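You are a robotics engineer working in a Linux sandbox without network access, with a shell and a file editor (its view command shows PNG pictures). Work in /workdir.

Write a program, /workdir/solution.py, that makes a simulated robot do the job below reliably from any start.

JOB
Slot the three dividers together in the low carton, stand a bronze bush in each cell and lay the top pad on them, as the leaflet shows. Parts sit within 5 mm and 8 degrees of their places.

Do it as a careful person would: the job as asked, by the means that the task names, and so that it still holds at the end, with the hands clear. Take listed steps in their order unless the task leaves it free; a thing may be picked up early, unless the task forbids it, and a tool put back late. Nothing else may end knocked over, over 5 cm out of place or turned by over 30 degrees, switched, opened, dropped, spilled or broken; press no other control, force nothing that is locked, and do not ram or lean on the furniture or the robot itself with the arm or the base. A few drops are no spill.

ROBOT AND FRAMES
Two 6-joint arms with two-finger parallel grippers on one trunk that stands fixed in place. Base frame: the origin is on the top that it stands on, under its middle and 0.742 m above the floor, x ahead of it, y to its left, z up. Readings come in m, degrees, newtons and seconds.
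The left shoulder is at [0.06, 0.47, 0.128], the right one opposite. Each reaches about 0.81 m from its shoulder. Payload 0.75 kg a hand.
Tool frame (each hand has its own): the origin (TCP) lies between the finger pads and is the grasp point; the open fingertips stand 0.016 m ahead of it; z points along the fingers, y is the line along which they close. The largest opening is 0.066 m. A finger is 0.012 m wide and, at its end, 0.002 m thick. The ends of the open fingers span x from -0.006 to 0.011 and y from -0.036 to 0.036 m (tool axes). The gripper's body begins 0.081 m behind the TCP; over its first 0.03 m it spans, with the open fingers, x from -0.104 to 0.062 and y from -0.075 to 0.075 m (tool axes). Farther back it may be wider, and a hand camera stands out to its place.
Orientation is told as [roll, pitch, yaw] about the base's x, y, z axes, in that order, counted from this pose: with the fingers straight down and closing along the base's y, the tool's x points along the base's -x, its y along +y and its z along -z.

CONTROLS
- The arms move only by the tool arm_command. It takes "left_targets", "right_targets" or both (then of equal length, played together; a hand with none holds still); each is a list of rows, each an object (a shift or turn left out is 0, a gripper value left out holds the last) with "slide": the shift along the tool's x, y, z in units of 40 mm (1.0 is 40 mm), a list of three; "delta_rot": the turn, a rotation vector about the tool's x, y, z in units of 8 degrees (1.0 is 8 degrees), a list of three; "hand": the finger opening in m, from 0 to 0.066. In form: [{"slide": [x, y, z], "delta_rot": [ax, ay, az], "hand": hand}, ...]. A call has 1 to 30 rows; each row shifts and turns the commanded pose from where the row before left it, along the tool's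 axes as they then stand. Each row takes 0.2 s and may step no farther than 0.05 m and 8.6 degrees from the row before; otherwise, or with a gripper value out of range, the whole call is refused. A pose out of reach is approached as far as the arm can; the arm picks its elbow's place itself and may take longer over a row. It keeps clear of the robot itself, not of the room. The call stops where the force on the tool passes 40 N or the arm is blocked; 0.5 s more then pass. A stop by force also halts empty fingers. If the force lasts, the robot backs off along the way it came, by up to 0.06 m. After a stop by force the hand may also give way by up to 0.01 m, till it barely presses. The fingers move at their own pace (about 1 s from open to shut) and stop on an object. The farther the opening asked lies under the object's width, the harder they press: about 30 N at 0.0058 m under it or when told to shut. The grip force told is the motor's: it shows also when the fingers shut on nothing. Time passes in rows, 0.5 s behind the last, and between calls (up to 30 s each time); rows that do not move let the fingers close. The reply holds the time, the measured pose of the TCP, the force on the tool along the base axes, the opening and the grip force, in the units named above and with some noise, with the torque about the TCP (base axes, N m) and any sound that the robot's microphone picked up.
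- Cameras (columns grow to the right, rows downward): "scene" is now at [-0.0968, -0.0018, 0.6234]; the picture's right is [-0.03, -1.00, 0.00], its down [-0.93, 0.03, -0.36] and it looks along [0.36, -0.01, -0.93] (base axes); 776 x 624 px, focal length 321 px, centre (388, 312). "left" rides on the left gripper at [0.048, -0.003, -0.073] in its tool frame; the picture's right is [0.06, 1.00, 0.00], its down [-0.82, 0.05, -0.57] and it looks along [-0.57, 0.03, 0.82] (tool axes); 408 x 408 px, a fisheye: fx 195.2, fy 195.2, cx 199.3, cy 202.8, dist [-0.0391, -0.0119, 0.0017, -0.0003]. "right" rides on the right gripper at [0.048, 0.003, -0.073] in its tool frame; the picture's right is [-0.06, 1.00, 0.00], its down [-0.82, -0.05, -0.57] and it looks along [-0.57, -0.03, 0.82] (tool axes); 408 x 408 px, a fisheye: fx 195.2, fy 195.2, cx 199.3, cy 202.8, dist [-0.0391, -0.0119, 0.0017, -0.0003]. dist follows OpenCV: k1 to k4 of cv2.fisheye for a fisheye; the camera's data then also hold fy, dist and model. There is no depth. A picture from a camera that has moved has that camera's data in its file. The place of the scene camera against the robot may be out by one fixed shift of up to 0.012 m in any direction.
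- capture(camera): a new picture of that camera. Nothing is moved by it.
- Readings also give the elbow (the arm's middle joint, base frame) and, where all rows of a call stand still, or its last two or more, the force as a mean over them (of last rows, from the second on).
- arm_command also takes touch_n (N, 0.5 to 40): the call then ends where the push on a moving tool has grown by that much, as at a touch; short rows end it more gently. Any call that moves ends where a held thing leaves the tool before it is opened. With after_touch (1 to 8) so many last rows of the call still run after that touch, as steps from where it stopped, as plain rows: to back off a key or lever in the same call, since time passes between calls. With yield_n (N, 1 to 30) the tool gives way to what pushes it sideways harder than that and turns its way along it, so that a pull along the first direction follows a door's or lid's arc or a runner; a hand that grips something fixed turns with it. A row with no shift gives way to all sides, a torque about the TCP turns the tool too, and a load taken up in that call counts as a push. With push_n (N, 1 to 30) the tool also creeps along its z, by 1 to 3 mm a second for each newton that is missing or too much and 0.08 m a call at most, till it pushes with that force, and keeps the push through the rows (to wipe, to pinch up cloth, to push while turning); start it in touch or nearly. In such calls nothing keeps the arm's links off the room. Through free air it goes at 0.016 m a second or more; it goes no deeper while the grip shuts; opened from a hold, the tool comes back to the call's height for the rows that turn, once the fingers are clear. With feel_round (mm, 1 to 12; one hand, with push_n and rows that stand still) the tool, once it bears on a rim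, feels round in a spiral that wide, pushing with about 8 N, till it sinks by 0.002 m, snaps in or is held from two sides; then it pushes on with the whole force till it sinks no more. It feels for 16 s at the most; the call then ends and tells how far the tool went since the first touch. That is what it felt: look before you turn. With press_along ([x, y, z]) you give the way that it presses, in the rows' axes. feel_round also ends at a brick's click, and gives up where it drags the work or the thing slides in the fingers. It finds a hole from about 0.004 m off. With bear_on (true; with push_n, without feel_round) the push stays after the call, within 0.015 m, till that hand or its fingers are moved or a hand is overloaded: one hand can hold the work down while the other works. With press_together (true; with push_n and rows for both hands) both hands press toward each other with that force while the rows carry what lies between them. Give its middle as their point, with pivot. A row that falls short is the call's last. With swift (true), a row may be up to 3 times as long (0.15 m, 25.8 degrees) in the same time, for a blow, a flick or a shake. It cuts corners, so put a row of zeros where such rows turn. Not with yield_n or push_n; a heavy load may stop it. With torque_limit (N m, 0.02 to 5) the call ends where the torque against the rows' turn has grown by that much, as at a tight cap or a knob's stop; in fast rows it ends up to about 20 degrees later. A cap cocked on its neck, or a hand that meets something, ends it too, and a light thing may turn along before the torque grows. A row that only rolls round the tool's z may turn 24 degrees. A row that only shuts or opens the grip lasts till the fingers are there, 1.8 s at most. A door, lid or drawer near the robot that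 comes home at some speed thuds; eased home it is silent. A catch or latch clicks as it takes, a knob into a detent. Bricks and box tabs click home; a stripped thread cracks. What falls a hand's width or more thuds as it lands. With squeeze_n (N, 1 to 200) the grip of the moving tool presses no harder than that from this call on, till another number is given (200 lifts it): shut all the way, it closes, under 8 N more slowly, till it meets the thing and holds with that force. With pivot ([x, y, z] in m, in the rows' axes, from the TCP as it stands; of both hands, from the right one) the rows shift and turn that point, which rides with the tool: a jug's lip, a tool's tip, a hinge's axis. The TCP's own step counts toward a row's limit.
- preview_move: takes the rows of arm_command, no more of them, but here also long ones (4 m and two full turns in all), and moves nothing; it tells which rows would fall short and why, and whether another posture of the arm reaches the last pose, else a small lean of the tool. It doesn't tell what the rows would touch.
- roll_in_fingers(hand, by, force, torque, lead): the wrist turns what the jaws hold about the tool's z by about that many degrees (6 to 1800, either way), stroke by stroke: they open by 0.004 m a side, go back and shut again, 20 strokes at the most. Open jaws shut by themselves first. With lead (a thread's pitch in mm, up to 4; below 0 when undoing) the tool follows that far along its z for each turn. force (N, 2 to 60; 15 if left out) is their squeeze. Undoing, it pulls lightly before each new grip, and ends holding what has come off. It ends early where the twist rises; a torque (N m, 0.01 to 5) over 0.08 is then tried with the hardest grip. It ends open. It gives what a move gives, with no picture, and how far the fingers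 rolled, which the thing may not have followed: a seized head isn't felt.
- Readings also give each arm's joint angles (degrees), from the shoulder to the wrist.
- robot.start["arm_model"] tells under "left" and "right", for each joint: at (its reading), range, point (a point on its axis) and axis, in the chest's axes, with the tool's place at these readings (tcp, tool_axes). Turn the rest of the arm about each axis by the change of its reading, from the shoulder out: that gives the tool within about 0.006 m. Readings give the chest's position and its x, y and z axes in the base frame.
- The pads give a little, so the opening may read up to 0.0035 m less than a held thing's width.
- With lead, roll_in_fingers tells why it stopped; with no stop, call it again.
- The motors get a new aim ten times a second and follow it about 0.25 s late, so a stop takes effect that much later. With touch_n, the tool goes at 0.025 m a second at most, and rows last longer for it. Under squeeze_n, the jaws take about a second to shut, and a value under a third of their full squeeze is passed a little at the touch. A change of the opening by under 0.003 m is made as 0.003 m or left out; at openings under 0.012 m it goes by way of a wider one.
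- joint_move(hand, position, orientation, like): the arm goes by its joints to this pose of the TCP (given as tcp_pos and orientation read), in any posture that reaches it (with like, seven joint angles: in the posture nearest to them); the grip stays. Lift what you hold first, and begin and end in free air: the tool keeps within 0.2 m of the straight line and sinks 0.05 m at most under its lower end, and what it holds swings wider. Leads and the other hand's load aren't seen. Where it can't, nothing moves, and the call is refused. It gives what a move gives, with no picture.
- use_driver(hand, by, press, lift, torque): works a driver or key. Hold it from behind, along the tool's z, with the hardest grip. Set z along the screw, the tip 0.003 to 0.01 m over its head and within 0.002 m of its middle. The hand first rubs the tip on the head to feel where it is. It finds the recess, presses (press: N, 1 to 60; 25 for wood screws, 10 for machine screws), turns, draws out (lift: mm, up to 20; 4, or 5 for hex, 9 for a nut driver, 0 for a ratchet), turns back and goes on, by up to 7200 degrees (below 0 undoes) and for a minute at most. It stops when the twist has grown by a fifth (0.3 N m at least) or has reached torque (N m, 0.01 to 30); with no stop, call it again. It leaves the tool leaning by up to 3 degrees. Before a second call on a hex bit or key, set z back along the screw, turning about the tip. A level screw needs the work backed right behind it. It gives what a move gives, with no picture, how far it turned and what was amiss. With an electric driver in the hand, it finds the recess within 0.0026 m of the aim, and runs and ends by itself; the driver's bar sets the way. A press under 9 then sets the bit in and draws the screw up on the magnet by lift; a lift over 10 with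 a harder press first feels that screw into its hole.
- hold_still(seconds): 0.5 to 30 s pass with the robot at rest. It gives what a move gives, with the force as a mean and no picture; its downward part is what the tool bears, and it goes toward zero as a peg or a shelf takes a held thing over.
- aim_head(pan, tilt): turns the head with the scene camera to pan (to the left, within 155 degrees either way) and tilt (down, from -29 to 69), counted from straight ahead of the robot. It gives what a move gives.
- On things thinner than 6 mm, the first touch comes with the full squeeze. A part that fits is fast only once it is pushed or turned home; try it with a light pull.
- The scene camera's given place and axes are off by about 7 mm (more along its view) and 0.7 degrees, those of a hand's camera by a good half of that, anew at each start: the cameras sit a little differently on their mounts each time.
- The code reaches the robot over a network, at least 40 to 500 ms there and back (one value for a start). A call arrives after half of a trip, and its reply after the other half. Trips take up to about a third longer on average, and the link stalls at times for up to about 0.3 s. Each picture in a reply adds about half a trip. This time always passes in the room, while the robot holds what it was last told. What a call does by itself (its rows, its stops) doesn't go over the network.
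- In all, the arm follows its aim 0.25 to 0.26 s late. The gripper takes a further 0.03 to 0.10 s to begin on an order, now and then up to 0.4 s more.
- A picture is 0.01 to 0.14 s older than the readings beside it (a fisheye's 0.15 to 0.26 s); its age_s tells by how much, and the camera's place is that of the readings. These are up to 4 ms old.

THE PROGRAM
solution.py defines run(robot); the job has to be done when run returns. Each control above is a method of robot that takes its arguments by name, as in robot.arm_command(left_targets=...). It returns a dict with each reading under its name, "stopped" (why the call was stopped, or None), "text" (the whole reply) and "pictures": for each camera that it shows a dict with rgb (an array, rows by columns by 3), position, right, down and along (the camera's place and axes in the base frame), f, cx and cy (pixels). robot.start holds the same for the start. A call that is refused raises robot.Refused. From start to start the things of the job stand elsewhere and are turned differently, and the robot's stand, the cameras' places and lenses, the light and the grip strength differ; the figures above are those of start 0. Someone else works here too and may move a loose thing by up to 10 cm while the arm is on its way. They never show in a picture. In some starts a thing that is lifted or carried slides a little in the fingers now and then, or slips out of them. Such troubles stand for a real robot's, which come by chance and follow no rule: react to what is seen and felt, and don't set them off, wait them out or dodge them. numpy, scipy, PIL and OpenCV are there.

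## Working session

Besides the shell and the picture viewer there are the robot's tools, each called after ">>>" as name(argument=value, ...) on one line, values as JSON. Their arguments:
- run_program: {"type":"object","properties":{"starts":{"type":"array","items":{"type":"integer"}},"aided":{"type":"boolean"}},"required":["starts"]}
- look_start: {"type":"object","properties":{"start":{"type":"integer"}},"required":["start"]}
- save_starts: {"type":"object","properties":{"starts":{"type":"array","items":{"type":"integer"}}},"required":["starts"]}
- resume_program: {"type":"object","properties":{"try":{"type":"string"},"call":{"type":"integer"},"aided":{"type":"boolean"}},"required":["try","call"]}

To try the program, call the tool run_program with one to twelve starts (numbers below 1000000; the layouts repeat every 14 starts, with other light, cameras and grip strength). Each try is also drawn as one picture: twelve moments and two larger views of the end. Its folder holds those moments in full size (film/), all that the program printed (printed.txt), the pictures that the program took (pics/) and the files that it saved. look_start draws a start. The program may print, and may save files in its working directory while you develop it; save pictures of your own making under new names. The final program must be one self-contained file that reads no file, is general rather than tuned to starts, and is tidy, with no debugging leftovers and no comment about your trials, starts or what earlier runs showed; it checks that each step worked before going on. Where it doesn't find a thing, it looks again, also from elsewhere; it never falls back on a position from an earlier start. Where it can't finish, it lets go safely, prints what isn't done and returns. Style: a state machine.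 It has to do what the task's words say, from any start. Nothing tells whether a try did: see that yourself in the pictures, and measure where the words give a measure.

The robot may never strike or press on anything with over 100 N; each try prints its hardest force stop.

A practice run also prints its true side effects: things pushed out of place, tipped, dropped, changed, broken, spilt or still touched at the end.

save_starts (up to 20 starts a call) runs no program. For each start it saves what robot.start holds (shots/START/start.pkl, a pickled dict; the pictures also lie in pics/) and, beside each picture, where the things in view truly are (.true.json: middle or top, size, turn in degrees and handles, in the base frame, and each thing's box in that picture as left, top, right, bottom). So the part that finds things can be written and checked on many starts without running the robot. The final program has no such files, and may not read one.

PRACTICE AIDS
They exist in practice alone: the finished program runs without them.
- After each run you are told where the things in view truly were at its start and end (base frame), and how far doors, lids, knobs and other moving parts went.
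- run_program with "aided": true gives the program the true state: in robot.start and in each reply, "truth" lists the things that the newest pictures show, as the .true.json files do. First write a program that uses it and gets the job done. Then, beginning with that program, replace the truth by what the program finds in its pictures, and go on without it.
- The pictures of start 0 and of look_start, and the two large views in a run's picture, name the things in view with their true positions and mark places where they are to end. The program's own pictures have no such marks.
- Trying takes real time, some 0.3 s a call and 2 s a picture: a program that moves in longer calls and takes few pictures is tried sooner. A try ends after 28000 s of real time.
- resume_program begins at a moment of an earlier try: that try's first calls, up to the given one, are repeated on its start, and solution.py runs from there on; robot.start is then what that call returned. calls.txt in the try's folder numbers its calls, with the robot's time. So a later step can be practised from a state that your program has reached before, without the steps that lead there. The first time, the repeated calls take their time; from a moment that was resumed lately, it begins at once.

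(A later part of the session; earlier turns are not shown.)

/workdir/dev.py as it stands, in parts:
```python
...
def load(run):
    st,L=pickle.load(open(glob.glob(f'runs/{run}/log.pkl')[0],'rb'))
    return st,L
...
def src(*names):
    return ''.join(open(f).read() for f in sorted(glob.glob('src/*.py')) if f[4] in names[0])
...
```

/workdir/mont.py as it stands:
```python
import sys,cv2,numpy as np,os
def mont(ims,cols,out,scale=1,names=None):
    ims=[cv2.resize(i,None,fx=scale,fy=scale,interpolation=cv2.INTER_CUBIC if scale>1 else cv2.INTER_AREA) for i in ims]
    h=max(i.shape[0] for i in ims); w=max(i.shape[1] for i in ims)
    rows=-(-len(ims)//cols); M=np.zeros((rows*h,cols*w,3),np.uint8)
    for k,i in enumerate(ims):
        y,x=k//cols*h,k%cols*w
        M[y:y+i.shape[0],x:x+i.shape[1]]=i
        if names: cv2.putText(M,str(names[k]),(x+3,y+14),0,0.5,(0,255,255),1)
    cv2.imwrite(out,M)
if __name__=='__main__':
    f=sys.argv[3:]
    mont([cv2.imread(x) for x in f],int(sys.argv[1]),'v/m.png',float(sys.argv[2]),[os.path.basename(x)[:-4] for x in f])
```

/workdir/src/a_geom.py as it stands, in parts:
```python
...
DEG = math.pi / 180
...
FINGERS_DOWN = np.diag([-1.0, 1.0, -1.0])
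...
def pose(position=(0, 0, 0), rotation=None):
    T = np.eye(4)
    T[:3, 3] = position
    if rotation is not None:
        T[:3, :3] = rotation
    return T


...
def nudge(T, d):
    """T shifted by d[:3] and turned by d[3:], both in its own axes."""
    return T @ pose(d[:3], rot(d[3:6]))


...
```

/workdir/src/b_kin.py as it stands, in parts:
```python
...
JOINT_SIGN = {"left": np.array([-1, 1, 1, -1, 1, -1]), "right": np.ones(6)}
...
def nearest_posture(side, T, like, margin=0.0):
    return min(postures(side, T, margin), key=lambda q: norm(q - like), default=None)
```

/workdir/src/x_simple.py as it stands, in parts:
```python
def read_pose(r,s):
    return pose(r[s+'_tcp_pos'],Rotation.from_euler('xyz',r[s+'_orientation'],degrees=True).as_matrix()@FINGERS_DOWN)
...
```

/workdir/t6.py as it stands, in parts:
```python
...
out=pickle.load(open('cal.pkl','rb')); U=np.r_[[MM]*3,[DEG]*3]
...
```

View /workdir/v/m.png

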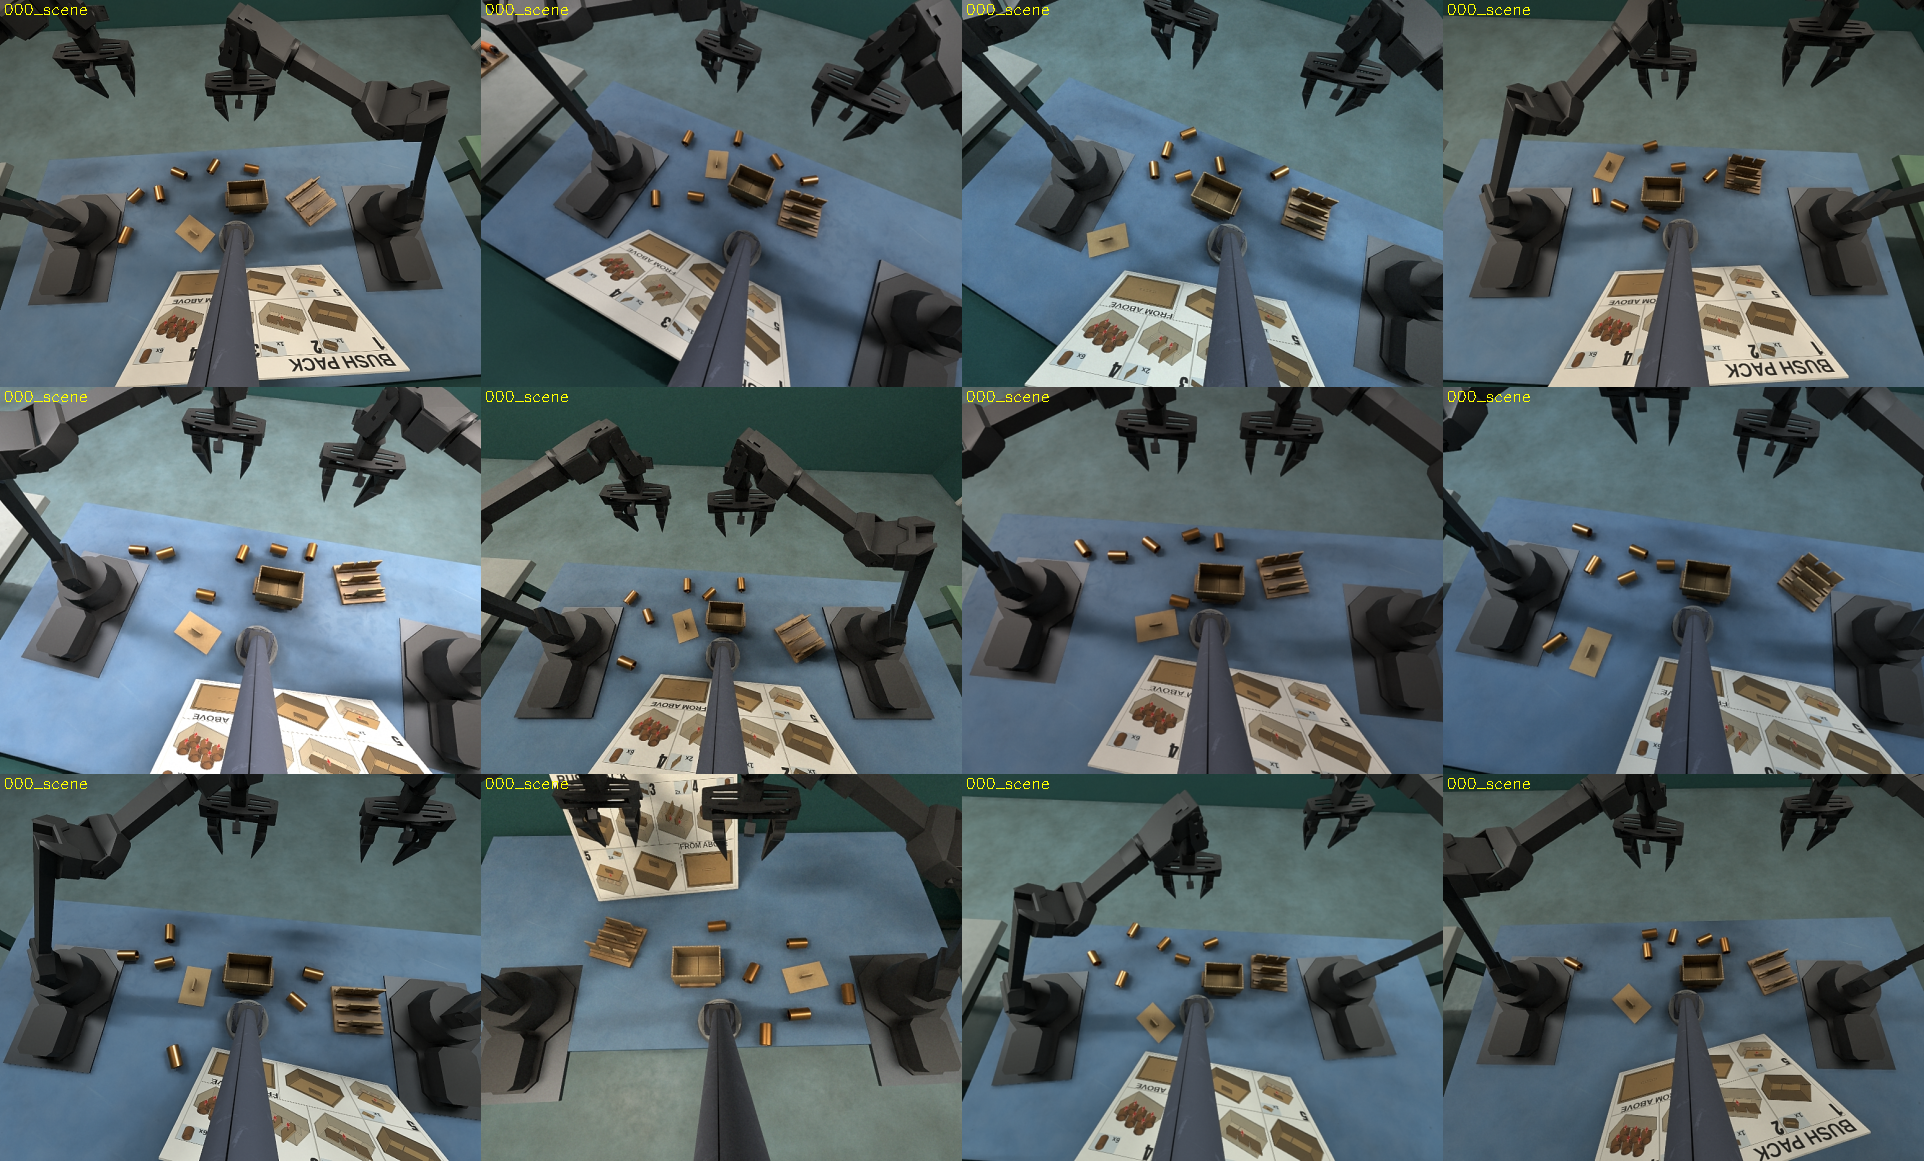

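```bash
cd /workdir && cat t8.py t9.py t11.py t7.py; time python3 t9.py; python3 -c "
from dev import *
st,L=load('004_start1')
for n,kw,r in L[:6]: print(n,str(kw)[:100],r.get('text','')[:1500]); print('--')
print(st['text'][:3000]); print(st['arm_model']['left'])
"
```

```text
from dev import *
exec(src('abcde')); U=np.r_[[MM]*3,[DEG]*3]
hv=pickle.load(open('hv.pkl','rb')); ims=[];V=[];VL=[];VS=[];res=[]
def divs(T): return [(sh,T@pose((0,y,HOLDER_FLOOR))) for sh,y in((LONG_DIVIDER,-.04),(SHORT_DIVIDER,0),(SHORT_DIVIDER,.04))]
for k,(p,T,*rest) in enumerate(hv):
    f=fit_shape(p,HOLDER,T,np.linalg.inv(weights_for(1.5*MM,.5*DEG)),divs(T),T[:3,2]); d=divs(f.pose); V.append((p,f.pose,d)); res.append((f.pose,*rest))
    fs=[fit_shape(p,*d[i],np.linalg.inv(weights_for(.5*MM,.5*DEG)),[(HOLDER,f.pose)]+d[:i]+d[i+1:],T[:3,2]) for i in range(3)]
    if k%3==0: print(k,offset(T,f.pose)/U,round(f.support,2),[round(g.support,2) for g in fs],offset(d[0][1],fs[0].pose)/U)
    VL.append((p,fs[0].pose,[(HOLDER,f.pose)]+d[1:])); VS+=[(p,fs[i].pose,[(HOLDER,f.pose)]+d[:i]+d[i+1:]) for i in(1,2)]
    if k in(15,21,27,33): ims.append(draw(p,[Outline(p,HOLDER,f.pose,d,T[:3,2]).uv[::2]]+[Outline(p,*d[i],[(HOLDER,f.pose)]+d[:i]+d[i+1:],T[:3,2]) for i in range(3)],4,(100,10,310,170)))
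dims(globals(),HOLDER,V,fix=[(0,60),(2,12)]);dims(globals(),LONG_DIVIDER,VL,fix=[(0,54.5),(2,48)]);dims(globals(),SHORT_DIVIDER,VS,fix=[(0,35.5),(2,48)])
mont(ims,2,'v/m.png')
pickle.dump(res,open('hv2.pkl','wb'))
exec(open('t6.py').read().split("for name,sg")[0]); exec(open('src/x_simple.py').read())
out=pickle.load(open('cal2.pkl','rb')); hv=pickle.load(open('hv2.pkl','rb'))
D=[]
for o in out:
    if o[2]<15 or o[2]%4==0:
        q=nearest_posture(o[1],o[3],np.array([0,0,0,0,1,0])); D.append(((1,4,6).index(o[0]),SIDES.index(o[1]),0,q,torq(o[1],q),o[4],o[5],o[8]))
for P,s,T,q,m,H in hv:
    q=nearest_posture('right',T,q); D.append(((1,4,6).index(s),1,1,q,torq('right',q),m,P,H))
def go(name,sag,asag,base,tool):
    sa=np.array([2]*6+[asag*.1,asag*.1,asag,asag]+tool+[base]*3+[base*.05]*2+[0]); so=np.array([.3,.3,.3,0,0,.3]); sg=np.r_[np.tile(sa,6),np.tile(so,6),np.array([.5,.5,3,3])*sag]
    def res(x):
        x=x*sg;A=x[:132].reshape(3,2,22);O=x[132:168].reshape(3,2,6);r=[]
        for s,a,ob,q,tq,m,P,W in D:
            p=A[s,a]; dq=p[:6]+np.r_[0,p[6:10]+x[168:],0]*tq; S=pose(SHOULDER[SIDES[a]])
            T=nudge(S,p[16:22]*U)@inv(S)@nudge(forward(SIDES[a],q+dq*DEG),p[10:16]*U)
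            r.append(offset(T,nudge(W,O[s,ob]*U)@inv(P)@inv(m))/U)
        return np.array(r)
    x=np.zeros(len(sg)); w=np.array([.25,.25,.25,.2,.2,.1]); r0=res(x); J=np.array([((res(np.eye(len(x))[i]*.01)-r0)/.01/w).ravel() if sg[i] else np.zeros(r0.size) for i in range(len(x))]).T
    for it in range(6):
        r=(res(x)/w).ravel(); k=1/(1+(r/2)**2) if it>1 else np.ones(len(r)); H=(J.T*k)@J+np.eye(len(x)); x-=np.linalg.solve(H,(J.T*k)@r+x)
    r=res(x); print(name,'rms',r.std(0),'-2logE',round((4*np.log1p((r/w/2)**2)).sum()+x@x+np.linalg.slogdet(H)[1]),'sag',(x*sg)[168:]); return (x*sg)[:132].reshape(6,22)
t0=[.4,.3,.3,.2,.2,.15]
go('j',0,0,0,t0);go('j+sag',1,0,0,t0);go('j+sag+asag',1,.7,0,t0);A=go('j+sag+base',1,0,5,t0);print(A[:,np.r_[0:6,10:21]]);A=go('j+sag+tool',1,0,0,[3,3,3,1,1,1]);print(A[:,np.r_[0:6,10:16]]);A=go('all',1,.7,5,[3,3,3,1,1,1]);print(A)
from dev import *
exec(src('abcdef')+open('src/x_simple.py').read())
def boxes(im,p,C,B,k,o=(0,0)):
    for b,T in B:
        for e in block_edges(b):
            P=apply(inv(C)@T,np.linspace(*e,10)); P=P[unit(P)[:,2]>.3]
            if len(P)>1: cv2.polylines(im,[((p.project(P)-o)*k).astype(np.int32)],False,(0,255,0),1)
ims=[]
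st,L=load('004_start1'); out=pickle.load(open('cal2.pkl','rb'))
sc=[(Picture(pic(r,'scene')),L[i-1][2]) for i,(n,k,r) in enumerate(L) if n=='capture' and k['camera']=='scene']
def hand(p,r,sd):
    T=read_pose(r,sd); B=hand_balls(T,r[sd+'_grip_width']); P=apply(inv(p.told_pose),B[:,:3]); uv=p.project(P); c=np.maximum(uv.mean(0).astype(int)-100,0)
    im=draw(p,[],3,(*c,*(c+200)))
    for u,q,b in zip(uv,P,B): cv2.circle(im,tuple(((u-c)*3).astype(int)),int(3*b[3]/q[2]*p.focal[0]),(0,255,0),1)
    return im
ims.append(hand(*sc[1],'left'))
st2,L2=pickle.load(open('runs/003_start2/log.pkl','rb'))
i=[i for i,e in enumerate(L2) if e[:2]==('cap','scene')][1]
ims.append(hand(Picture(L2[i][2]['pictures']['scene']),L2[i-2][4],'left'))
p=sc[0][0]; im=draw(p,[],1.5,(100,150,500,550)); boxes(im,p,p.told_pose,ROBOT_BOXES,1.5,(100,150)); ims.append(im)
for s,sd,k in[(6,'right',10),(6,'left',10),(6,'left',7)]:
    st,L=load(f'004_start{s}')
    p=Picture([pic(r,sd) for i,(n,kw,r) in enumerate(L) if n=='capture' and kw['camera']==sd][6+k]); o=[o for o in out if o[:3]==(s,sd,k)][0]
    im=draw(p,[],1.47); boxes(im,p,o[8]@inv(o[5]),ROBOT_BOXES,1.47); ims.append(im)
mont(ims,3,'v/m.png')
exec(open('t6.py').read().split("for name,sg")[0]); exec(open('src/x_simple.py').read())
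sg=np.array([3]*6+[.3,.3,2,2]+[.5,.3,.5,.2,.2,.2]+[1,1,2,0,0,.3]); ims=[];new=[];hv=[]
for s in(1,4,6):
    st,L=load(f'004_start{s}')
    for sd in SIDES:
        caps=[(pic(r,sd),L[i-1][2]) for i,(n,kw,r) in enumerate(L) if n=='capture' and kw['camera']==sd]
        D=[o for o in out if o[:2]==(s,sd)]; Q=[nearest_posture(sd,o[3],np.array([0,0,0,0,1,0])) for o in D]; TQ=[torq(sd,q) for q in Q]
        def pred(x,o,q,tq):
            x=x*sg; dq=x[:6]+np.r_[0,x[6:10],0]*tq
            return nudge(forward(sd,q+dq*DEG),x[10:16]*U),nudge(o[8],x[16:22]*U)
        def res(x):
            r=[]
            for o,q,tq in zip(D,Q,TQ):
                T,W=pred(x,o,q,tq); r.append(offset(T,W@inv(o[5])@inv(o[4]))/U)
            return np.array(r)
        x=optimize.least_squares(lambda x:np.r_[(res(x)/[.3,.3,.3,.25,.25,.1]).ravel(),x*.5],np.zeros(22),loss='cauchy',f_scale=2).x
        r=res(x);R=[]
        for o,q,tq,e in zip(D,Q,TQ,r):
            T,W=pred(x,o,q,tq); C=T@o[4]; p=Picture(caps[6+o[2]][0]); hide_fingers(p,o[4],.066); A_=carried_over(inv(T)@W)
            f=fit_shape(p,CARTON,inv(C)@W,A_@np.linalg.inv(weights_for(1*MM,.7*DEG))@A_.T,[(BATTENS,inv(C)@W)],C[2,:3]); e2=offset(T,W@inv(f.pose)@inv(o[4]))/U;R.append(e2)
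            new.append(o[:5]+(f.pose,f.information,f.support)+o[8:])
            if abs(e[3:]).max()>1.3:
                f0=refine(p,CARTON,o[5],o[5],np.eye(6),[],C[2,:3],((3,.6),))
                print(s,sd,o[2],e,e2,round(f0.support,2),round(f0.count),round(f.support,2),round(f.count))
                if abs(e[3:]).max()>2.5: ims.append(draw(p,[Outline(p,CARTON,t,[],C[2,:3]) for t in(f.pose,o[5])],3,(80,40,330,220)))
        print(s,sd,np.std(R[:15],0),np.std(R[15:],0))
        tr=[t for t in st['truth'] if t['name']=='divider holder'][0]; H=flat_pose(*tr['centre'][:2],tr['foot_top_z'][0]+(x*sg)[18]*MM,tr['yaw']*DEG)
        for pc,r in caps[6:]:
            T=read_pose(r,sd)
            if norm(T[:2,3]-H[:2,3])<.08:
                q=np.delete(r[sd+'_joint angles'],2)*DEG*JOINT_SIGN[sd]; C=pred(x,o,q,torq(sd,q))[0]@o[4]; p=Picture(pc); hide_fingers(p,o[4],.066); hv.append((p,inv(C)@H,s,T,q,o[4],H))
pickle.dump(hv,open('hv.pkl','wb'))
if ims: mont(ims[:2],2,'v/m.png')
pickle.dump(new,open('cal2.pkl','wb'))
j rms [0.59 0.61 0.63 0.3  0.26 0.13] -2logE 2291 sag [0. 0. 0. 0.]
j+sag rms [0.61 0.62 0.44 0.29 0.27 0.14] -2logE 2172 sag [ 0.04 -0.45  0.56  0.36]
j+sag+asag rms [0.58 0.62 0.42 0.3  0.27 0.14] -2logE 2178 sag [ 0.04 -0.42  0.53  0.31]
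j+sag+base rms [0.51 0.36 0.33 0.17 0.28 0.11] -2logE 1809 sag [-0.01 -0.18  0.41  0.44]
[[ -0.33   1.09   0.88   1.7   -4.01  -1.05  -0.02   0.2   -0.54   0.11  -0.14  -0.01 -13.64  -0.33   5.51  -0.12  -0.26]
 [  0.35  -0.41   0.8   -1.19  -2.74   4.12  -0.23  -0.47  -0.3   -0.48   0.03   0.02 -10.35   0.99  -0.79   0.03   0.34]
 [  0.16   0.7    1.09  -0.87  -0.25  -0.51  -0.08  -0.16  -0.33  -0.12  -0.07  -0.     2.67   1.93   6.54  -0.12  -0.2 ]
 [ -0.87   0.08   0.41   3.02  -0.57  -1.9   -0.16  -0.41  -0.91  -0.41  -0.46  -0.01  -1.8   -3.26   3.13   0.13   0.23]
 [ -0.63   0.89   0.63   0.89   0.52  -1.38  -0.47  -0.09  -0.41   0.06   0.11  -0.01   5.54  -0.11   5.45  -0.13  -0.09]
 [ -0.95  -0.61   0.75   2.21  -0.89  -1.56  -0.37  -0.28  -0.57  -0.26   0.02  -0.01  -4.04  -1.51   2.61  -0.03   0.42]]
j+sag+tool rms [0.59 0.58 0.41 0.3  0.26 0.13] -2logE 2120 sag [ 0.04 -0.49  0.21 -0.07]
[[-2.18 -0.26  2.59  1.92 -3.78 -2.63 -0.12  0.57 -3.12  0.05 -0.1  -0.66]
 [ 1.44 -1.02  2.52 -0.99 -3.    3.88 -0.06 -0.62 -0.58 -0.57 -0.01  0.97]
 [ 0.55 -0.37  2.16 -0.68  0.36 -0.19  0.08 -0.38 -2.17 -0.11 -0.09 -0.05]
 [-0.87 -0.77  1.86  3.17 -0.34 -1.61  0.03 -0.26 -2.54 -0.51 -0.59 -0.4 ]
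 [-0.01  0.39  1.23  0.95  1.   -0.92 -0.37 -0.24 -3.52  0.06  0.18 -0.23]
 [-0.55 -1.17  2.07  2.48 -0.69 -1.29 -0.28 -0.18 -1.89 -0.38 -0.03 -0.32]]
all rms [0.5  0.29 0.32 0.16 0.24 0.1 ] -2logE 1775 sag [-0.02 -0.3  -0.63 -0.37]
[[ -0.33   2.01   0.1    1.5   -3.49  -0.8   -0.06   0.04  -0.13   0.07   0.29   0.27  -3.94   0.08  -0.09  -0.2  -13.99   2.9    1.52   0.01  -0.37   0.  ]
 [  0.29  -0.34   1.38  -1.19  -2.62   3.26  -0.01  -0.1    0.16   0.03   0.03  -0.53  -2.71  -0.52   0.13   0.81 -10.91   0.98  -3.54  -0.12   0.35   0.  ]
 [  0.09   0.75   1.03  -0.87   0.11  -0.42   0.     0.03   0.1    0.01   0.21  -0.2   -3.04  -0.13  -0.03  -0.11   3.14   2.28   2.49  -0.07  -0.2    0.  ]
 [ -0.89  -0.38   0.58   3.02  -0.08  -1.48   0.04  -0.02  -0.17   0.07   0.2   -0.45  -3.9   -0.44  -0.44  -0.37  -2.1   -2.92  -2.54   0.01   0.24   0.  ]
 [ -0.72   1.37   0.37   0.84   0.88  -1.19  -0.03   0.03   0.06  -0.34  -0.21  -0.09  -3.9    0.06   0.23  -0.3    6.39   1.27   1.1   -0.08  -0.13   0.  ]
 [ -0.92  -1.32   0.93   2.16  -0.47  -1.22   0.06   0.02  -0.05   0.14  -0.05  -0.28  -3.07  -0.27   0.06  -0.3   -3.92  -0.82  -2.38  -0.18   0.49   0.  ]]
arm_command {'left_targets': [{'slide': [np.float64(0.15530032757586393), np.float64(0.6459732098879664), np.flo t: 2.2
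left_tcp_pos: [0.2994, 0.4174, 0.25]
left_orientation: [-0.5, -0.1, -11.8]
left_wrist_force: [1.3, -0.7, 0.3]
left_moment: [0.01, -0.02, 0.07]
left_grip_width: 0.066
left_grip_force: 0.2
left_joint angles: [11.9, -21.5, 0.0, 107.5, 0.5, 93.9, 0.1]
left_elbow: [0.0069, 0.481, 0.429]
right_tcp_pos: [0.281, -0.0567, 0.2677]
right_orientation: [-1.0, 0.9, 0.7]
right_wrist_force: [-0.8, -0.8, 0.1]
right_moment: [0.01, -0.03, -0.01]
right_grip_width: 0.066
right_grip_force: 0.0
right_joint angles: [61.7, 27.3, 0.0, 43.3, 0.4, 110.8, 61.1]
right_elbow: [0.1498, -0.302, 0.3669]
left joints allow a turn about the tool's z of: [170.0, -170.0]
chest position: [0.0001, 0.0001, 0.128]
chest axes: [[1.0, 0.0, 0.0], [0.0, 1.0, 0.0], [0.0, 0.0, 1.0]]
head pan, tilt: [28.1, 67.9]
--
arm_command {'right_targets': [{'slide': [np.float64(-0.028101080105453178), np.float64(-0.697252403686029), np. t: 5.6
left_tcp_pos: [0.2994, 0.4173, 0.25]
left_orientation: [-0.6, -0.1, -11.8]
left_wrist_force: [1.0, -0.4, 0.6]
left_moment: [-0.03, 0.01, 0.03]
left_grip_width: 0.066
left_grip_force: 0.0
left_joint angles: [11.9, -21.5, 0.0, 107.5, 0.6, 93.9, 0.1]
left_elbow: [0.0069, 0.481, 0.429]
right_tcp_pos: [0.3004, -0.4217, 0.2474]
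right_orientation: [1.0, 0.2, 12.0]
right_wrist_force: [3.0, 0.3, 2.1]
right_moment: [0.0, 0.02, -0.04]
right_grip_width: 0.066
right_grip_force: 0.1
right_joint angles: [10.6, -21.3, 0.0, 107.9, 1.0, 93.7, -1.5]
right_elbow: [0.0069, -0.4798, 0.429]
right joints allow a turn about the tool's z of: [170.0, -170.0]
chest position: [0.0001, 0.0001, 0.128]
chest axes: [[1.0, 0.0, 0.0], [0.0, 1.0, 0.0], [0.0, 0.0, 1.0]]
head pan, tilt: [28.1, 67.9]
--
capture {'camera': 'scene'} taken
--
arm_command {'left_targets': [{'slide': [np.float64(0.0), np.float64(0.0), np.float64(0.0)], 'delta_rot': [np.fl t: 7.0
left_tcp_pos: [0.2994, 0.4173, 0.25]
left_orientation: [-0.6, -0.1, -11.8]
left_wrist_force: [1.2, -1.1, 0.0]
left_mean force: [1.41, -0.39, 0.5]
left_moment: [0.0, -0.03, 0.0]
left_grip_width: 0.066
left_grip_force: 0.0
left_joint angles: [11.9, -21.5, 0.0, 107.5, 0.6, 93.9, 0.1]
left_elbow: [0.0069, 0.481, 0.429]
right_tcp_pos: [0.3004, -0.4217, 0.2474]
right_orientation: [1.0, 0.2, 12.1]
right_wrist_force: [1.9, 0.6, 0.5]
right_mean force: [1.64, 0.69, 1.16]
right_moment: [-0.03, 0.07, -0.06]
right_grip_width: 0.066
right_grip_force: 0.1
right_joint angles: [10.6, -21.3, 0.0, 107.9, 1.0, 93.7, -1.5]
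right_elbow: [0.0069, -0.4798, 0.429]
left joints allow a turn about the tool's z of: [170.0, -170.0]
chest position: [0.0001, 0.0001, 0.128]
chest axes: [[1.0, 0.0, 0.0], [0.0, 1.0, 0.0], [0.0, 0.0, 1.0]]
head pan, tilt: [28.1, 67.9]
--
capture {'camera': 'left'} taken
--
arm_command {'left_targets': [{'slide': [np.float64(0.0), np.float64(0.0), np.float64(0.0)], 'delta_rot': [np.fl t: 8.8
left_tcp_pos: [0.2987, 0.4181, 0.2501]
left_orientation: [-0.4, -0.1, -11.8]
left_wrist_force: [2.0, -0.6, 0.9]
left_mean force: [1.53, -0.35, 0.74]
left_moment: [0.05, 0.05, -0.02]
left_grip_width: 0.0451
left_grip_force: 0.1
left_joint angles: [11.9, -21.7, 0.0, 107.7, 0.4, 93.9, 0.1]
left_elbow: [0.0061, 0.4811, 0.4289]
right_tcp_pos: [0.3004, -0.4217, 0.2474]
right_orientation: [1.0, 0.2, 12.1]
right_wrist_force: [1.6, 0.2, 0.9]
right_mean force: [1.58, 0.62, 0.92]
right_moment: [-0.02, 0.04, -0.04]
right_grip_width: 0.066
right_grip_force: 0.1
right_joint angles: [10.6, -21.3, 0.0, 107.9, 1.0, 93.7, -1.5]
right_elbow: [0.0069, -0.4798, 0.429]
left joints allow a turn about the tool's z of: [170.0, -170.0]
chest position: [0.0001, 0.0001, 0.128]
chest axes: [[1.0, 0.0, 0.0], [0.0, 1.0, 0.0], [0.0, 0.0, 1.0]]
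head pan, tilt: [28.1, 67.9]
--
t: 0.0
left_tcp_pos: [0.3427, 0.2395, 0.2161]
left_orientation: [0.8, 0.8, -0.1]
left_wrist_force: [0.3, -0.4, 0.0]
left_moment: [0.0, 0.01, 0.01]
left_grip_width: 0.066
left_grip_force: 0.0
left_joint angles: [39.2, 1.8, 0.0, 90.1, -0.1, 89.2, 39.1]
left_elbow: [0.1129, 0.426, 0.426]
right_tcp_pos: [0.2818, -0.0572, 0.2675]
right_orientation: [-1.1, 0.7, 0.6]
right_wrist_force: [0.1, -0.6, 0.2]
right_moment: [-0.04, 0.02, 0.03]
right_grip_width: 0.066
right_grip_force: 0.1
right_joint angles: [61.7, 27.3, 0.0, 43.3, 0.1, 110.8, 61.1]
right_elbow: [0.1498, -0.302, 0.3669]
chest position: [0.0001, 0.0001, 0.128]
chest axes: [[1.0, 0.0002, 0.0], [-0.0002, 1.0, 0.0], [0.0, 0.0, 1.0]]
head pan, tilt: [28.1, 67.9]
{'at': [39.24, 1.8, 0.0, 90.13, -0.07, 89.24, 39.08], 'range': [[-175.0, 175.0], [-104.0, 70.0], [0.0, 0.0], [2.0, 178.0], [-175.0, 175.0], [-105.0, 126.0], [-175.0, 175.0]], 'point': [[0.06, 0.47, -0.048], [0.06, 0.47, 0.0], [0.06, 0.47, 0.0], [0.1134, 0.4264, 0.298], [0.2682, 0.2999, 0.2913], [0.3456, 0.2367, 0.2879], [0.344, 0.2382, 0.1832]], 'axis': [[0.0, 0.0, -1.0], [0.6326, 0.7745, 0.0], [0.0, 0.0, 0.0], [0.6326, 0.7745, 0.0], [-0.774, 0.6322, 0.0336], [0.6326, 0.7744, 0.0013], [0.015, -0.0139, 0.9998]], 'slides': [False, False, False, False, False, False, False], 'tcp': [0.3427, 0.2395, 0.0882], 'tool_axes': [[-0.9999, 0.002, 0.0142], [0.0022, 0.9999, 0.0139], [-0.0142, 0.0139, -0.9998]]}
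real	0m15.524s
user	0m17.063s
sys	0m0.060s
```

```bash
cd /workdir && cat t6.py t10.py src/x_pos.py; cat > t12.py <<'E'
from dev import *
exec(src('ab')+open('src/x_simple.py').read())
def trace(run,sd):
    st,L=load(run); cmd=read_pose(st,sd); q=np.delete(st[sd+'_joint angles'],2)*DEG*JOINT_SIGN[sd]; out=[]
    for n,kw,r in L:
        if 'refused' in r: continue
        path=[]
        if n=='arm_command' and sd+'_targets' in kw:
            for row in kw[sd+'_targets']:
                cmd=nudge(cmd,np.r_[np.array(row.get('slide',[0,0,0]))*.04,np.array(row.get('delta_rot',[0,0,0]))*8*DEG]); path.append(cmd)
        elif n=='joint_move' and kw['hand']==sd:
            cmd=pose(kw['position'],Rotation.from_euler('xyz',kw['orientation'],degrees=True).as_matrix()@FINGERS_DOWN); path=[cmd]
        else: continue
        q=np.delete(r[sd+'_joint angles'],2)*DEG*JOINT_SIGN[sd]; q=nearest_posture(sd,read_pose(r,sd),q); c=nearest_posture(sd,cmd,q)
        if c is not None: out.append((c,q,len(path),n,np.array(r[sd+'_wrist_force'])))
    return out
if __name__=='__main__':
    o=trace('005_start1','right')
    for i in range(1,60):
        c,q,n,nm,f=o[i]; print(i,nm[:3],n,'dc',(c-o[i-1][0])/DEG,'dq',(q-o[i-1][1])/DEG,'lag',(c-q)/DEG)
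E
python3 t12.py
```

```text
from dev import *
exec(src('abcde'))
out=pickle.load(open('cal.pkl','rb')); U=np.r_[[MM]*3,[DEG]*3]
def torq(sd,q):
    T,pts,ax=chain(sd,q); tau=np.zeros(6)
    for c,m,n in[(pts[1]*.35+pts[2]*.65,.8,2),((pts[2]+pts[3])/2,.75,3),(T[:3,3]-T[:3,2]*.11-T[:3,0]*.012,.8,6)]:
        tau[:n]+=(np.cross(c-pts[:n],-Z*9.8*m)*ax[:n]).sum(1)
    return tau
for name,sg in [('joints',[3]*6+[0]*4+[.3,.3,.3,.2,.2,.2]+[.4,.4,.4,0,0,.3]),('joints+sag',[3]*6+[.3,.3,2,2]+[.3,.3,.3,.2,.2,.2]+[.4,.4,.4,0,0,.3]),('joints+sag+base',[3]*6+[.3,.3,2,2]+[.3,.3,.3,.2,.2,.2]+[8,8,8,0,0,.3]),('joints+sag+tool',[3]*6+[.3,.3,2,2]+[8,8,8,3,3,3]+[.4,.4,.4,0,0,.3])]:
  print(name)
  for s in(1,4,6):
    for sd in SIDES:
        D=[o for o in out if o[:2]==(s,sd)]; Q=[nearest_posture(sd,o[3],np.array([0,0,0,0,1,0])) for o in D]; TQ=[torq(sd,q) for q in Q]
        def res(x):
            x=x*sg; r=[]
            for o,q,tq in zip(D,Q,TQ):
                dq=x[:6]+np.r_[0,x[6:10],0]*tq
                T=nudge(forward(sd,q+dq*DEG),x[10:16]*U)
                r.append(offset(T,nudge(o[8],x[16:22]*U)@inv(o[5])@inv(o[4]))/U)
            return np.array(r)
        x=optimize.least_squares(lambda x:np.r_[(res(x)/[.3,.3,.3,.25,.25,.1]).ravel(),x*.5],np.zeros(22),loss='soft_l1').x
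        r=res(x); print(s,sd,'rms',r[:15].std(0),'max',abs(r).max(0)[:5].max().round(1),(x*sg)[np.array(sg)>=(.3 if name=='joints+sag' else 1)][:16].round(1))
from dev import *
exec(src('ab')+open('src/x_simple.py').read())
st,L=load('005_start1'); sd='right'
cmd=read_pose(st,sd); QC=[];Q=[]
for n,kw,r in L:
    if n=='arm_command' and sd+'_targets' in kw:
        for row in kw[sd+'_targets']: cmd=nudge(cmd,np.r_[np.array(row['slide'])*.04,np.array(row.get('delta_rot',[0,0,0]))*8*DEG])
    else: continue
    q=np.delete(r[sd+'_joint angles'],2)*DEG*JOINT_SIGN[sd]; q=(q+nearest_posture(sd,read_pose(r,sd),q))/2; QC.append(nearest_posture(sd,cmd,q)/DEG);Q.append(q/DEG)
Q=np.array(Q);QC=np.array(QC)
im=np.full((900,1500,3),255,np.uint8)
for j in range(6):
    for b,(k0,k1) in enumerate([(10,26),(27,43),(44,60)]):
        for A_,c in((QC-QC[k0],(255,0,0)),(Q-QC[k0],(0,0,255)),(Q-QC,(0,160,0))):
            p=np.c_[b*500+np.arange(k1-k0)*30+10,j*150+75-np.clip(A_[k0:k1,j],-1.9,1.9)*38].astype(np.int32); cv2.polylines(im,[p],False,c,1)
            for u in p: cv2.circle(im,tuple(u),2,c,-1)
    for v in(-1,0,1): cv2.line(im,(0,j*150+75+38*v),(1500,j*150+75+38*v),(200,200,200) if v else (90,90,90))
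cv2.imwrite('v/m.png',im)
def run(robot):
    rng=np.random.default_rng(1); s='right'; a=A(robot,s); A(robot,'left').go(tool([0.3,0.42,0.25],-12))
    U=np.r_[[MM]*3,[DEG]*3]
    def err(r,T):
        M=read_pose(r,s); return np.r_[M[:3,3]-T[:3,3],rotvec(M@inv(T))]/U
    def f(e): return '['+' '.join(f'{v:.1f}' for v in e[:3])+f'|{norm(e[3:]):.1f}]'
    def path(Ts,**kw):
        rows=[]
        for T in Ts:
            d=offset(a.cmd,T); a.cmd=T; rows.append({'slide':list(d[:3]/.04),'delta_rot':list(d[3:]/DEG/8)})
        return robot.arm_command(right_targets=rows,**kw)
    def Q(T): return nearest_posture(s,T,np.array([0,0,0,0,1,0]))
    for mode in ('hold','iter','iter','iter','dith','dith','dith','dith2','dith2','dith2'):
        a.go(tool([0.2,-0.1,0.2],70))
        T=tool(np.array([0.16,0.0,0.15])+rng.uniform(-.02,.02,3),90); r=a.go(T); out=[f(err(r,T))]
        for k in range(7):
            if mode=='hold': r=a.go(T,hold=0)
            elif mode=='iter': r=a.go(nudge(a.cmd,0.7*offset(read_pose(r,s),T)),hold=1)
            else:
                C=nudge(a.cmd,(0.8 if k else 0)*offset(read_pose(r,s),T)); q=Q(C)
                amp=np.array([.5,1.1,-1.1,.6,.8,.8])*DEG
                r=path([forward(s,q+amp*v) for v in ((1.5,-1.2,1,-.8,.6,-.4,.2,0,0) if mode=='dith' else (1.2,1.2,-1,-1,.8,.8,-.65,-.65,.5,.5,-.4,-.4,.3,.3,-.2,-.2,0,0))])
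            out.append(f(err(r,T)))
        print(mode,' '.join(out))
        if mode!='hold':
            out=[]
            for k in range(8):
                T=shifted(T,-Z*.005); r=a.go(shifted(a.cmd,-Z*.005),step=.002,hold=0); out.append(f(err(r,T)))
            print('   down',' '.join(out))
1 arm 6 dc [  9.09  22.33 -21.19   0.    -1.14 -10.91] dq [  9.23  21.52 -21.1   -0.25  -0.78 -10.65] lag [ 0.04 -0.05  0.29  0.35 -0.47 -0.79]
2 arm 1 dc [0. 0. 0. 0. 0. 0.] dq [-0.01  0.   -0.01 -0.    0.   -0.01] lag [ 0.05 -0.06  0.29  0.35 -0.47 -0.78]
3 arm 1 dc [0. 0. 0. 0. 0. 0.] dq [0. 0. 0. 0. 0. 0.] lag [ 0.05 -0.06  0.29  0.35 -0.47 -0.78]
4 arm 1 dc [0. 0. 0. 0. 0. 0.] dq [0. 0. 0. 0. 0. 0.] lag [ 0.05 -0.06  0.29  0.35 -0.47 -0.78]
5 arm 1 dc [0. 0. 0. 0. 0. 0.] dq [0. 0. 0. 0. 0. 0.] lag [ 0.05 -0.06  0.29  0.35 -0.47 -0.78]
6 arm 1 dc [0. 0. 0. 0. 0. 0.] dq [0. 0. 0. 0. 0. 0.] lag [ 0.05 -0.06  0.29  0.35 -0.47 -0.78]
7 arm 1 dc [0. 0. 0. 0. 0. 0.] dq [0. 0. 0. 0. 0. 0.] lag [ 0.05 -0.06  0.29  0.35 -0.47 -0.78]
8 arm 1 dc [0. 0. 0. 0. 0. 0.] dq [0. 0. 0. 0. 0. 0.] lag [ 0.05 -0.06  0.29  0.35 -0.47 -0.78]
9 arm 6 dc [ -9.09 -22.33  21.19  -0.     1.14  10.91] dq [ -8.77 -21.61  20.85   0.25   0.81  10.01] lag [-0.27 -0.78  0.63  0.1  -0.15  0.12]
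10 arm 5 dc [  6.42  17.43 -15.34   0.    -2.09 -13.58] dq [  5.95  16.19 -14.08  -0.11  -2.36 -13.13] lag [ 0.2   0.46 -0.62  0.22  0.12 -0.33]
11 arm 2 dc [ 0.14  0.32 -0.44  0.15  0.08 -0.23] dq [ 0.14  0.21 -0.42 -0.    0.2  -0.16] lag [ 0.19  0.57 -0.65  0.37 -0.   -0.4 ]
12 arm 2 dc [ 0.04  0.17 -0.15  0.15 -0.06 -0.12] dq [ 0.16  0.19 -0.13 -0.   -0.06 -0.04] lag [ 0.07  0.55 -0.67  0.53  0.   -0.48]
13 arm 2 dc [-0.08  0.04 -0.06  0.15 -0.02 -0.09] dq [ 0.02  0.06 -0.14  0.12 -0.41 -0.19] lag [-0.03  0.53 -0.58  0.56  0.39 -0.38]
14 arm 2 dc [-0.09 -0.01  0.04  0.06  0.27  0.04] dq [-0.01  0.09  0.04  0.05  0.5  -0.02] lag [-0.11  0.43 -0.58  0.58  0.16 -0.32]
15 arm 2 dc [-0.08 -0.07  0.02  0.04 -0.08  0.05] dq [0. 0. 0. 0. 0. 0.] lag [-0.19  0.36 -0.56  0.61  0.09 -0.26]
16 arm 2 dc [-0.08 -0.07  0.02  0.04 -0.08  0.05] dq [-0.01  0.09 -0.15  0.15 -0.11  0.08] lag [-0.27  0.2  -0.4   0.5   0.12 -0.29]
17 arm 2 dc [-0.08 -0.14  0.12 -0.07 -0.   -0.  ] dq [-0.05  0.02 -0.03 -0.    0.01 -0.05] lag [-0.3   0.04 -0.25  0.43  0.1  -0.24]
18 arm 3 dc [ 0.    0.11  0.78  0.   -0.89 -0.01] dq [-0.08 -0.09  0.56  0.05 -1.07 -0.08] lag [-0.22  0.25 -0.02  0.38  0.28 -0.17]
19 arm 3 dc [ 0.    0.13  0.76  0.   -0.88 -0.01] dq [-0.    0.05  0.59  0.03 -0.74 -0.01] lag [-0.22  0.32  0.15  0.35  0.13 -0.16]
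20 arm 3 dc [ 0.    0.14  0.73  0.   -0.88 -0.01] dq [-0.02 -0.07  0.95  0.   -0.87 -0.02] lag [-0.2   0.54 -0.06  0.36  0.13 -0.15]
21 arm 3 dc [ 0.    0.16  0.71  0.   -0.87 -0.01] dq [ 0.04  0.07  0.65 -0.07 -0.83  0.05] lag [-0.24  0.63  0.    0.43  0.09 -0.21]
22 arm 3 dc [ 0.    0.17  0.69  0.   -0.86 -0.01] dq [ 0.    0.17  0.69  0.03 -0.96 -0.  ] lag [-0.24  0.63 -0.    0.41  0.19 -0.21]
23 arm 3 dc [ 0.    0.19  0.67  0.   -0.85 -0.01] dq [-0.01  0.22  0.38  0.   -0.6  -0.01] lag [-0.23  0.59  0.29  0.41 -0.06 -0.21]
24 arm 3 dc [ 0.    0.2   0.65  0.   -0.85 -0.01] dq [-0.    0.21  0.85  0.   -1.06 -0.01] lag [-0.23  0.58  0.09  0.41  0.15 -0.21]
25 arm 3 dc [ 0.    0.22  0.63  0.   -0.84 -0.01] dq [-0.02  0.31  0.48 -0.02 -0.69 -0.02] lag [-0.21  0.49  0.24  0.43 -0.01 -0.2 ]
26 arm 6 dc [ -6.18 -19.    10.18  -0.54   8.9   13.93] dq [ -5.7  -17.97  10.44  -0.31   8.32  13.83] lag [-0.68 -0.54 -0.03  0.2   0.57 -0.1 ]
27 arm 5 dc [  7.09  17.9  -17.06   0.    -0.84 -12.91] dq [  6.32  16.78 -16.05  -0.02  -0.68 -12.48] lag [ 0.09  0.58 -1.04  0.22  0.41 -0.53]
28 arm 2 dc [ 0.07  0.41 -0.74  0.15  0.29 -0.37] dq [ 0.07  0.39 -0.83  0.02  0.34 -0.34] lag [ 0.09  0.6  -0.95  0.35  0.36 -0.56]
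29 arm 2 dc [ 0.02  0.14 -0.15  0.14  0.05 -0.13] dq [ 0.2   0.34 -0.39 -0.02  0.15  0.  ] lag [-0.1   0.4  -0.71  0.51  0.26 -0.69]
30 arm 2 dc [-0.13 -0.1   0.13  0.15 -0.06 -0.14] dq [-0.01  0.05 -0.06 -0.    0.01 -0.01] lag [-0.22  0.25 -0.52  0.66  0.19 -0.82]
31 arm 2 dc [-0.12 -0.14  0.17  0.15 -0.07 -0.13] dq [-0.    0.06 -0.08  0.41  0.02 -0.53] lag [-0.33  0.05 -0.27  0.4   0.11 -0.42]
32 arm 2 dc [-0.12 -0.18  0.23 -0.14 -0.08  0.24] dq [-0.02 -0.    0.   -0.02  0.1  -0.02] lag [-0.43 -0.13 -0.05  0.29 -0.07 -0.16]
33 arm 2 dc [-0.1  -0.18  0.23 -0.12 -0.15  0.26] dq [-0.14  0.02 -0.03  0.    0.01  0.06] lag [-0.39 -0.33  0.21  0.17 -0.23  0.04]
34 arm 2 dc [-0.   -0.19  0.25 -0.12 -0.15  0.22] dq [ 0.01 -0.02  0.21 -0.37 -0.38  0.03] lag [-0.39 -0.5   0.25  0.42 -0.    0.23]
35 arm 3 dc [ 0.    0.09  0.81  0.   -0.9  -0.  ] dq [-0.01 -0.05  0.92 -0.   -0.87 -0.  ] lag [-0.39 -0.36  0.14  0.42 -0.03  0.23]
36 arm 3 dc [ 0.    0.11  0.79  0.   -0.9  -0.  ] dq [-0.02  0.01  0.55  0.05 -0.75 -0.02] lag [-0.37 -0.26  0.38  0.37 -0.18  0.25]
37 arm 3 dc [ 0.    0.12  0.76  0.   -0.89 -0.  ] dq [-0.   -0.03  0.95 -0.07 -1.04  0.01] lag [-0.36 -0.1   0.19  0.44 -0.03  0.23]
38 arm 3 dc [ 0.    0.14  0.74  0.   -0.88 -0.  ] dq [-0.01  0.09  0.78 -0.   -0.87 -0.  ] lag [-0.36 -0.06  0.15  0.44 -0.03  0.23]
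39 arm 3 dc [ 0.    0.15  0.72  0.   -0.87 -0.  ] dq [-0.   -0.11  0.79  0.07 -0.98 -0.01] lag [-0.36  0.2   0.08  0.37  0.07  0.24]
40 arm 3 dc [ 0.    0.17  0.7   0.   -0.86 -0.  ] dq [ 0.04  0.04  0.66 -0.05 -0.91  0.06] lag [-0.4   0.33  0.12  0.42  0.12  0.18]
41 arm 3 dc [ 0.    0.18  0.67  0.   -0.86 -0.  ] dq [-0.03  0.2   0.59 -0.   -0.79 -0.03] lag [-0.37  0.32  0.2   0.42  0.05  0.21]
42 arm 3 dc [ 0.    0.2   0.65  0.   -0.85 -0.  ] dq [-0.    0.05  0.76  0.02 -0.9  -0.01] lag [-0.36  0.47  0.09  0.4   0.1   0.21]
43 arm 6 dc [ -6.71 -18.82  11.11  -0.23   8.01  12.99] dq [ -6.55 -17.76  11.34  -0.03   7.68  13.03] lag [-0.52 -0.59 -0.13  0.21  0.43  0.17]
44 arm 6 dc [ 11.14  19.48 -19.53  -0.     0.04  -8.86] dq [ 10.7   18.42 -18.85  -0.31   0.15  -8.18] lag [-0.08  0.48 -0.82  0.51  0.32 -0.52]
45 arm 2 dc [-0.06  0.34 -0.58  0.36  0.23 -0.36] dq [-0.07  0.31 -0.41  0.51  0.08 -0.31] lag [-0.07  0.5  -0.98  0.36  0.47 -0.57]
46 arm 2 dc [-0.01  0.12 -0.29 -0.    0.17 -0.14] dq [ 0.01  0.06 -0.12 -0.1   0.04 -0.08] lag [-0.08  0.55 -1.14  0.46  0.6  -0.63]
47 arm 2 dc [-0.01  0.07 -0.2   0.07  0.14 -0.09] dq [ 0.04  0.2  -0.54  0.    0.34  0.04] lag [-0.14  0.42 -0.81  0.53  0.4  -0.76]
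48 arm 2 dc [-0.04 -0.07  0.18  0.07 -0.1  -0.12] dq [-0.01  0.21 -0.34  0.16  0.36 -0.31] lag [-0.18  0.14 -0.29  0.43 -0.05 -0.56]
49 arm 2 dc [-0.04 -0.22  0.42 -0.04 -0.35  0.1 ] dq [ 0.03 -0.02  0.03 -0.08 -0.13  0.03] lag [-0.25 -0.06  0.1   0.47 -0.28 -0.49]
50 arm 2 dc [-0.06 -0.2   0.39  0.01 -0.26  0.08] dq [-0.02 -0.    0.54  0.07 -0.93 -0.02] lag [-0.29 -0.26 -0.05  0.41  0.39 -0.4 ]
51 arm 2 dc [-0.05 -0.2   0.01 -0.04  0.39  0.09] dq [-0.02  0.01  0.14 -0.05  0.15 -0.02] lag [-0.32 -0.46 -0.17  0.43  0.64 -0.28]
52 arm 3 dc [ 0.    0.07  0.84  0.   -0.91 -0.01] dq [ 0.03  0.01  0.75  0.   -0.76  0.03] lag [-0.35 -0.4  -0.08  0.43  0.49 -0.32]
53 arm 3 dc [ 0.    0.09  0.81  0.   -0.9  -0.01] dq [-0.04 -0.    0.5   0.03 -0.7  -0.04] lag [-0.31 -0.31  0.22  0.39  0.28 -0.28]
54 arm 3 dc [ 0.    0.11  0.78  0.   -0.89 -0.01] dq [ 0.04  0.04  1.24 -0.02 -1.18  0.04] lag [-0.35 -0.24 -0.23  0.41  0.57 -0.33]
55 arm 3 dc [ 0.    0.12  0.76  0.   -0.88 -0.01] dq [ 0.01 -0.05  0.7  -0.07 -0.86  0.01] lag [-0.35 -0.07 -0.17  0.48  0.55 -0.35]
56 arm 3 dc [ 0.    0.14  0.74  0.   -0.87 -0.01] dq [-0.06  0.01  0.75  0.02 -0.86 -0.06] lag [-0.3   0.06 -0.19  0.46  0.54 -0.3 ]
57 arm 3 dc [ 0.    0.15  0.71  0.   -0.87 -0.01] dq [ 0.03 -0.01  0.55  0.03 -0.74  0.12] lag [-0.32  0.22 -0.03  0.43  0.42 -0.43]
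58 arm 3 dc [ 0.    0.17  0.69  0.   -0.86 -0.01] dq [-0.03 -0.07  0.84  0.02 -0.86 -0.03] lag [-0.29  0.47 -0.18  0.41  0.42 -0.4 ]
59 arm 3 dc [ 0.    0.18  0.67  0.   -0.85 -0.01] dq [ 0.02  0.33  0.53 -0.02 -0.76  0.03] lag [-0.32  0.32 -0.04  0.43  0.33 -0.43]
```

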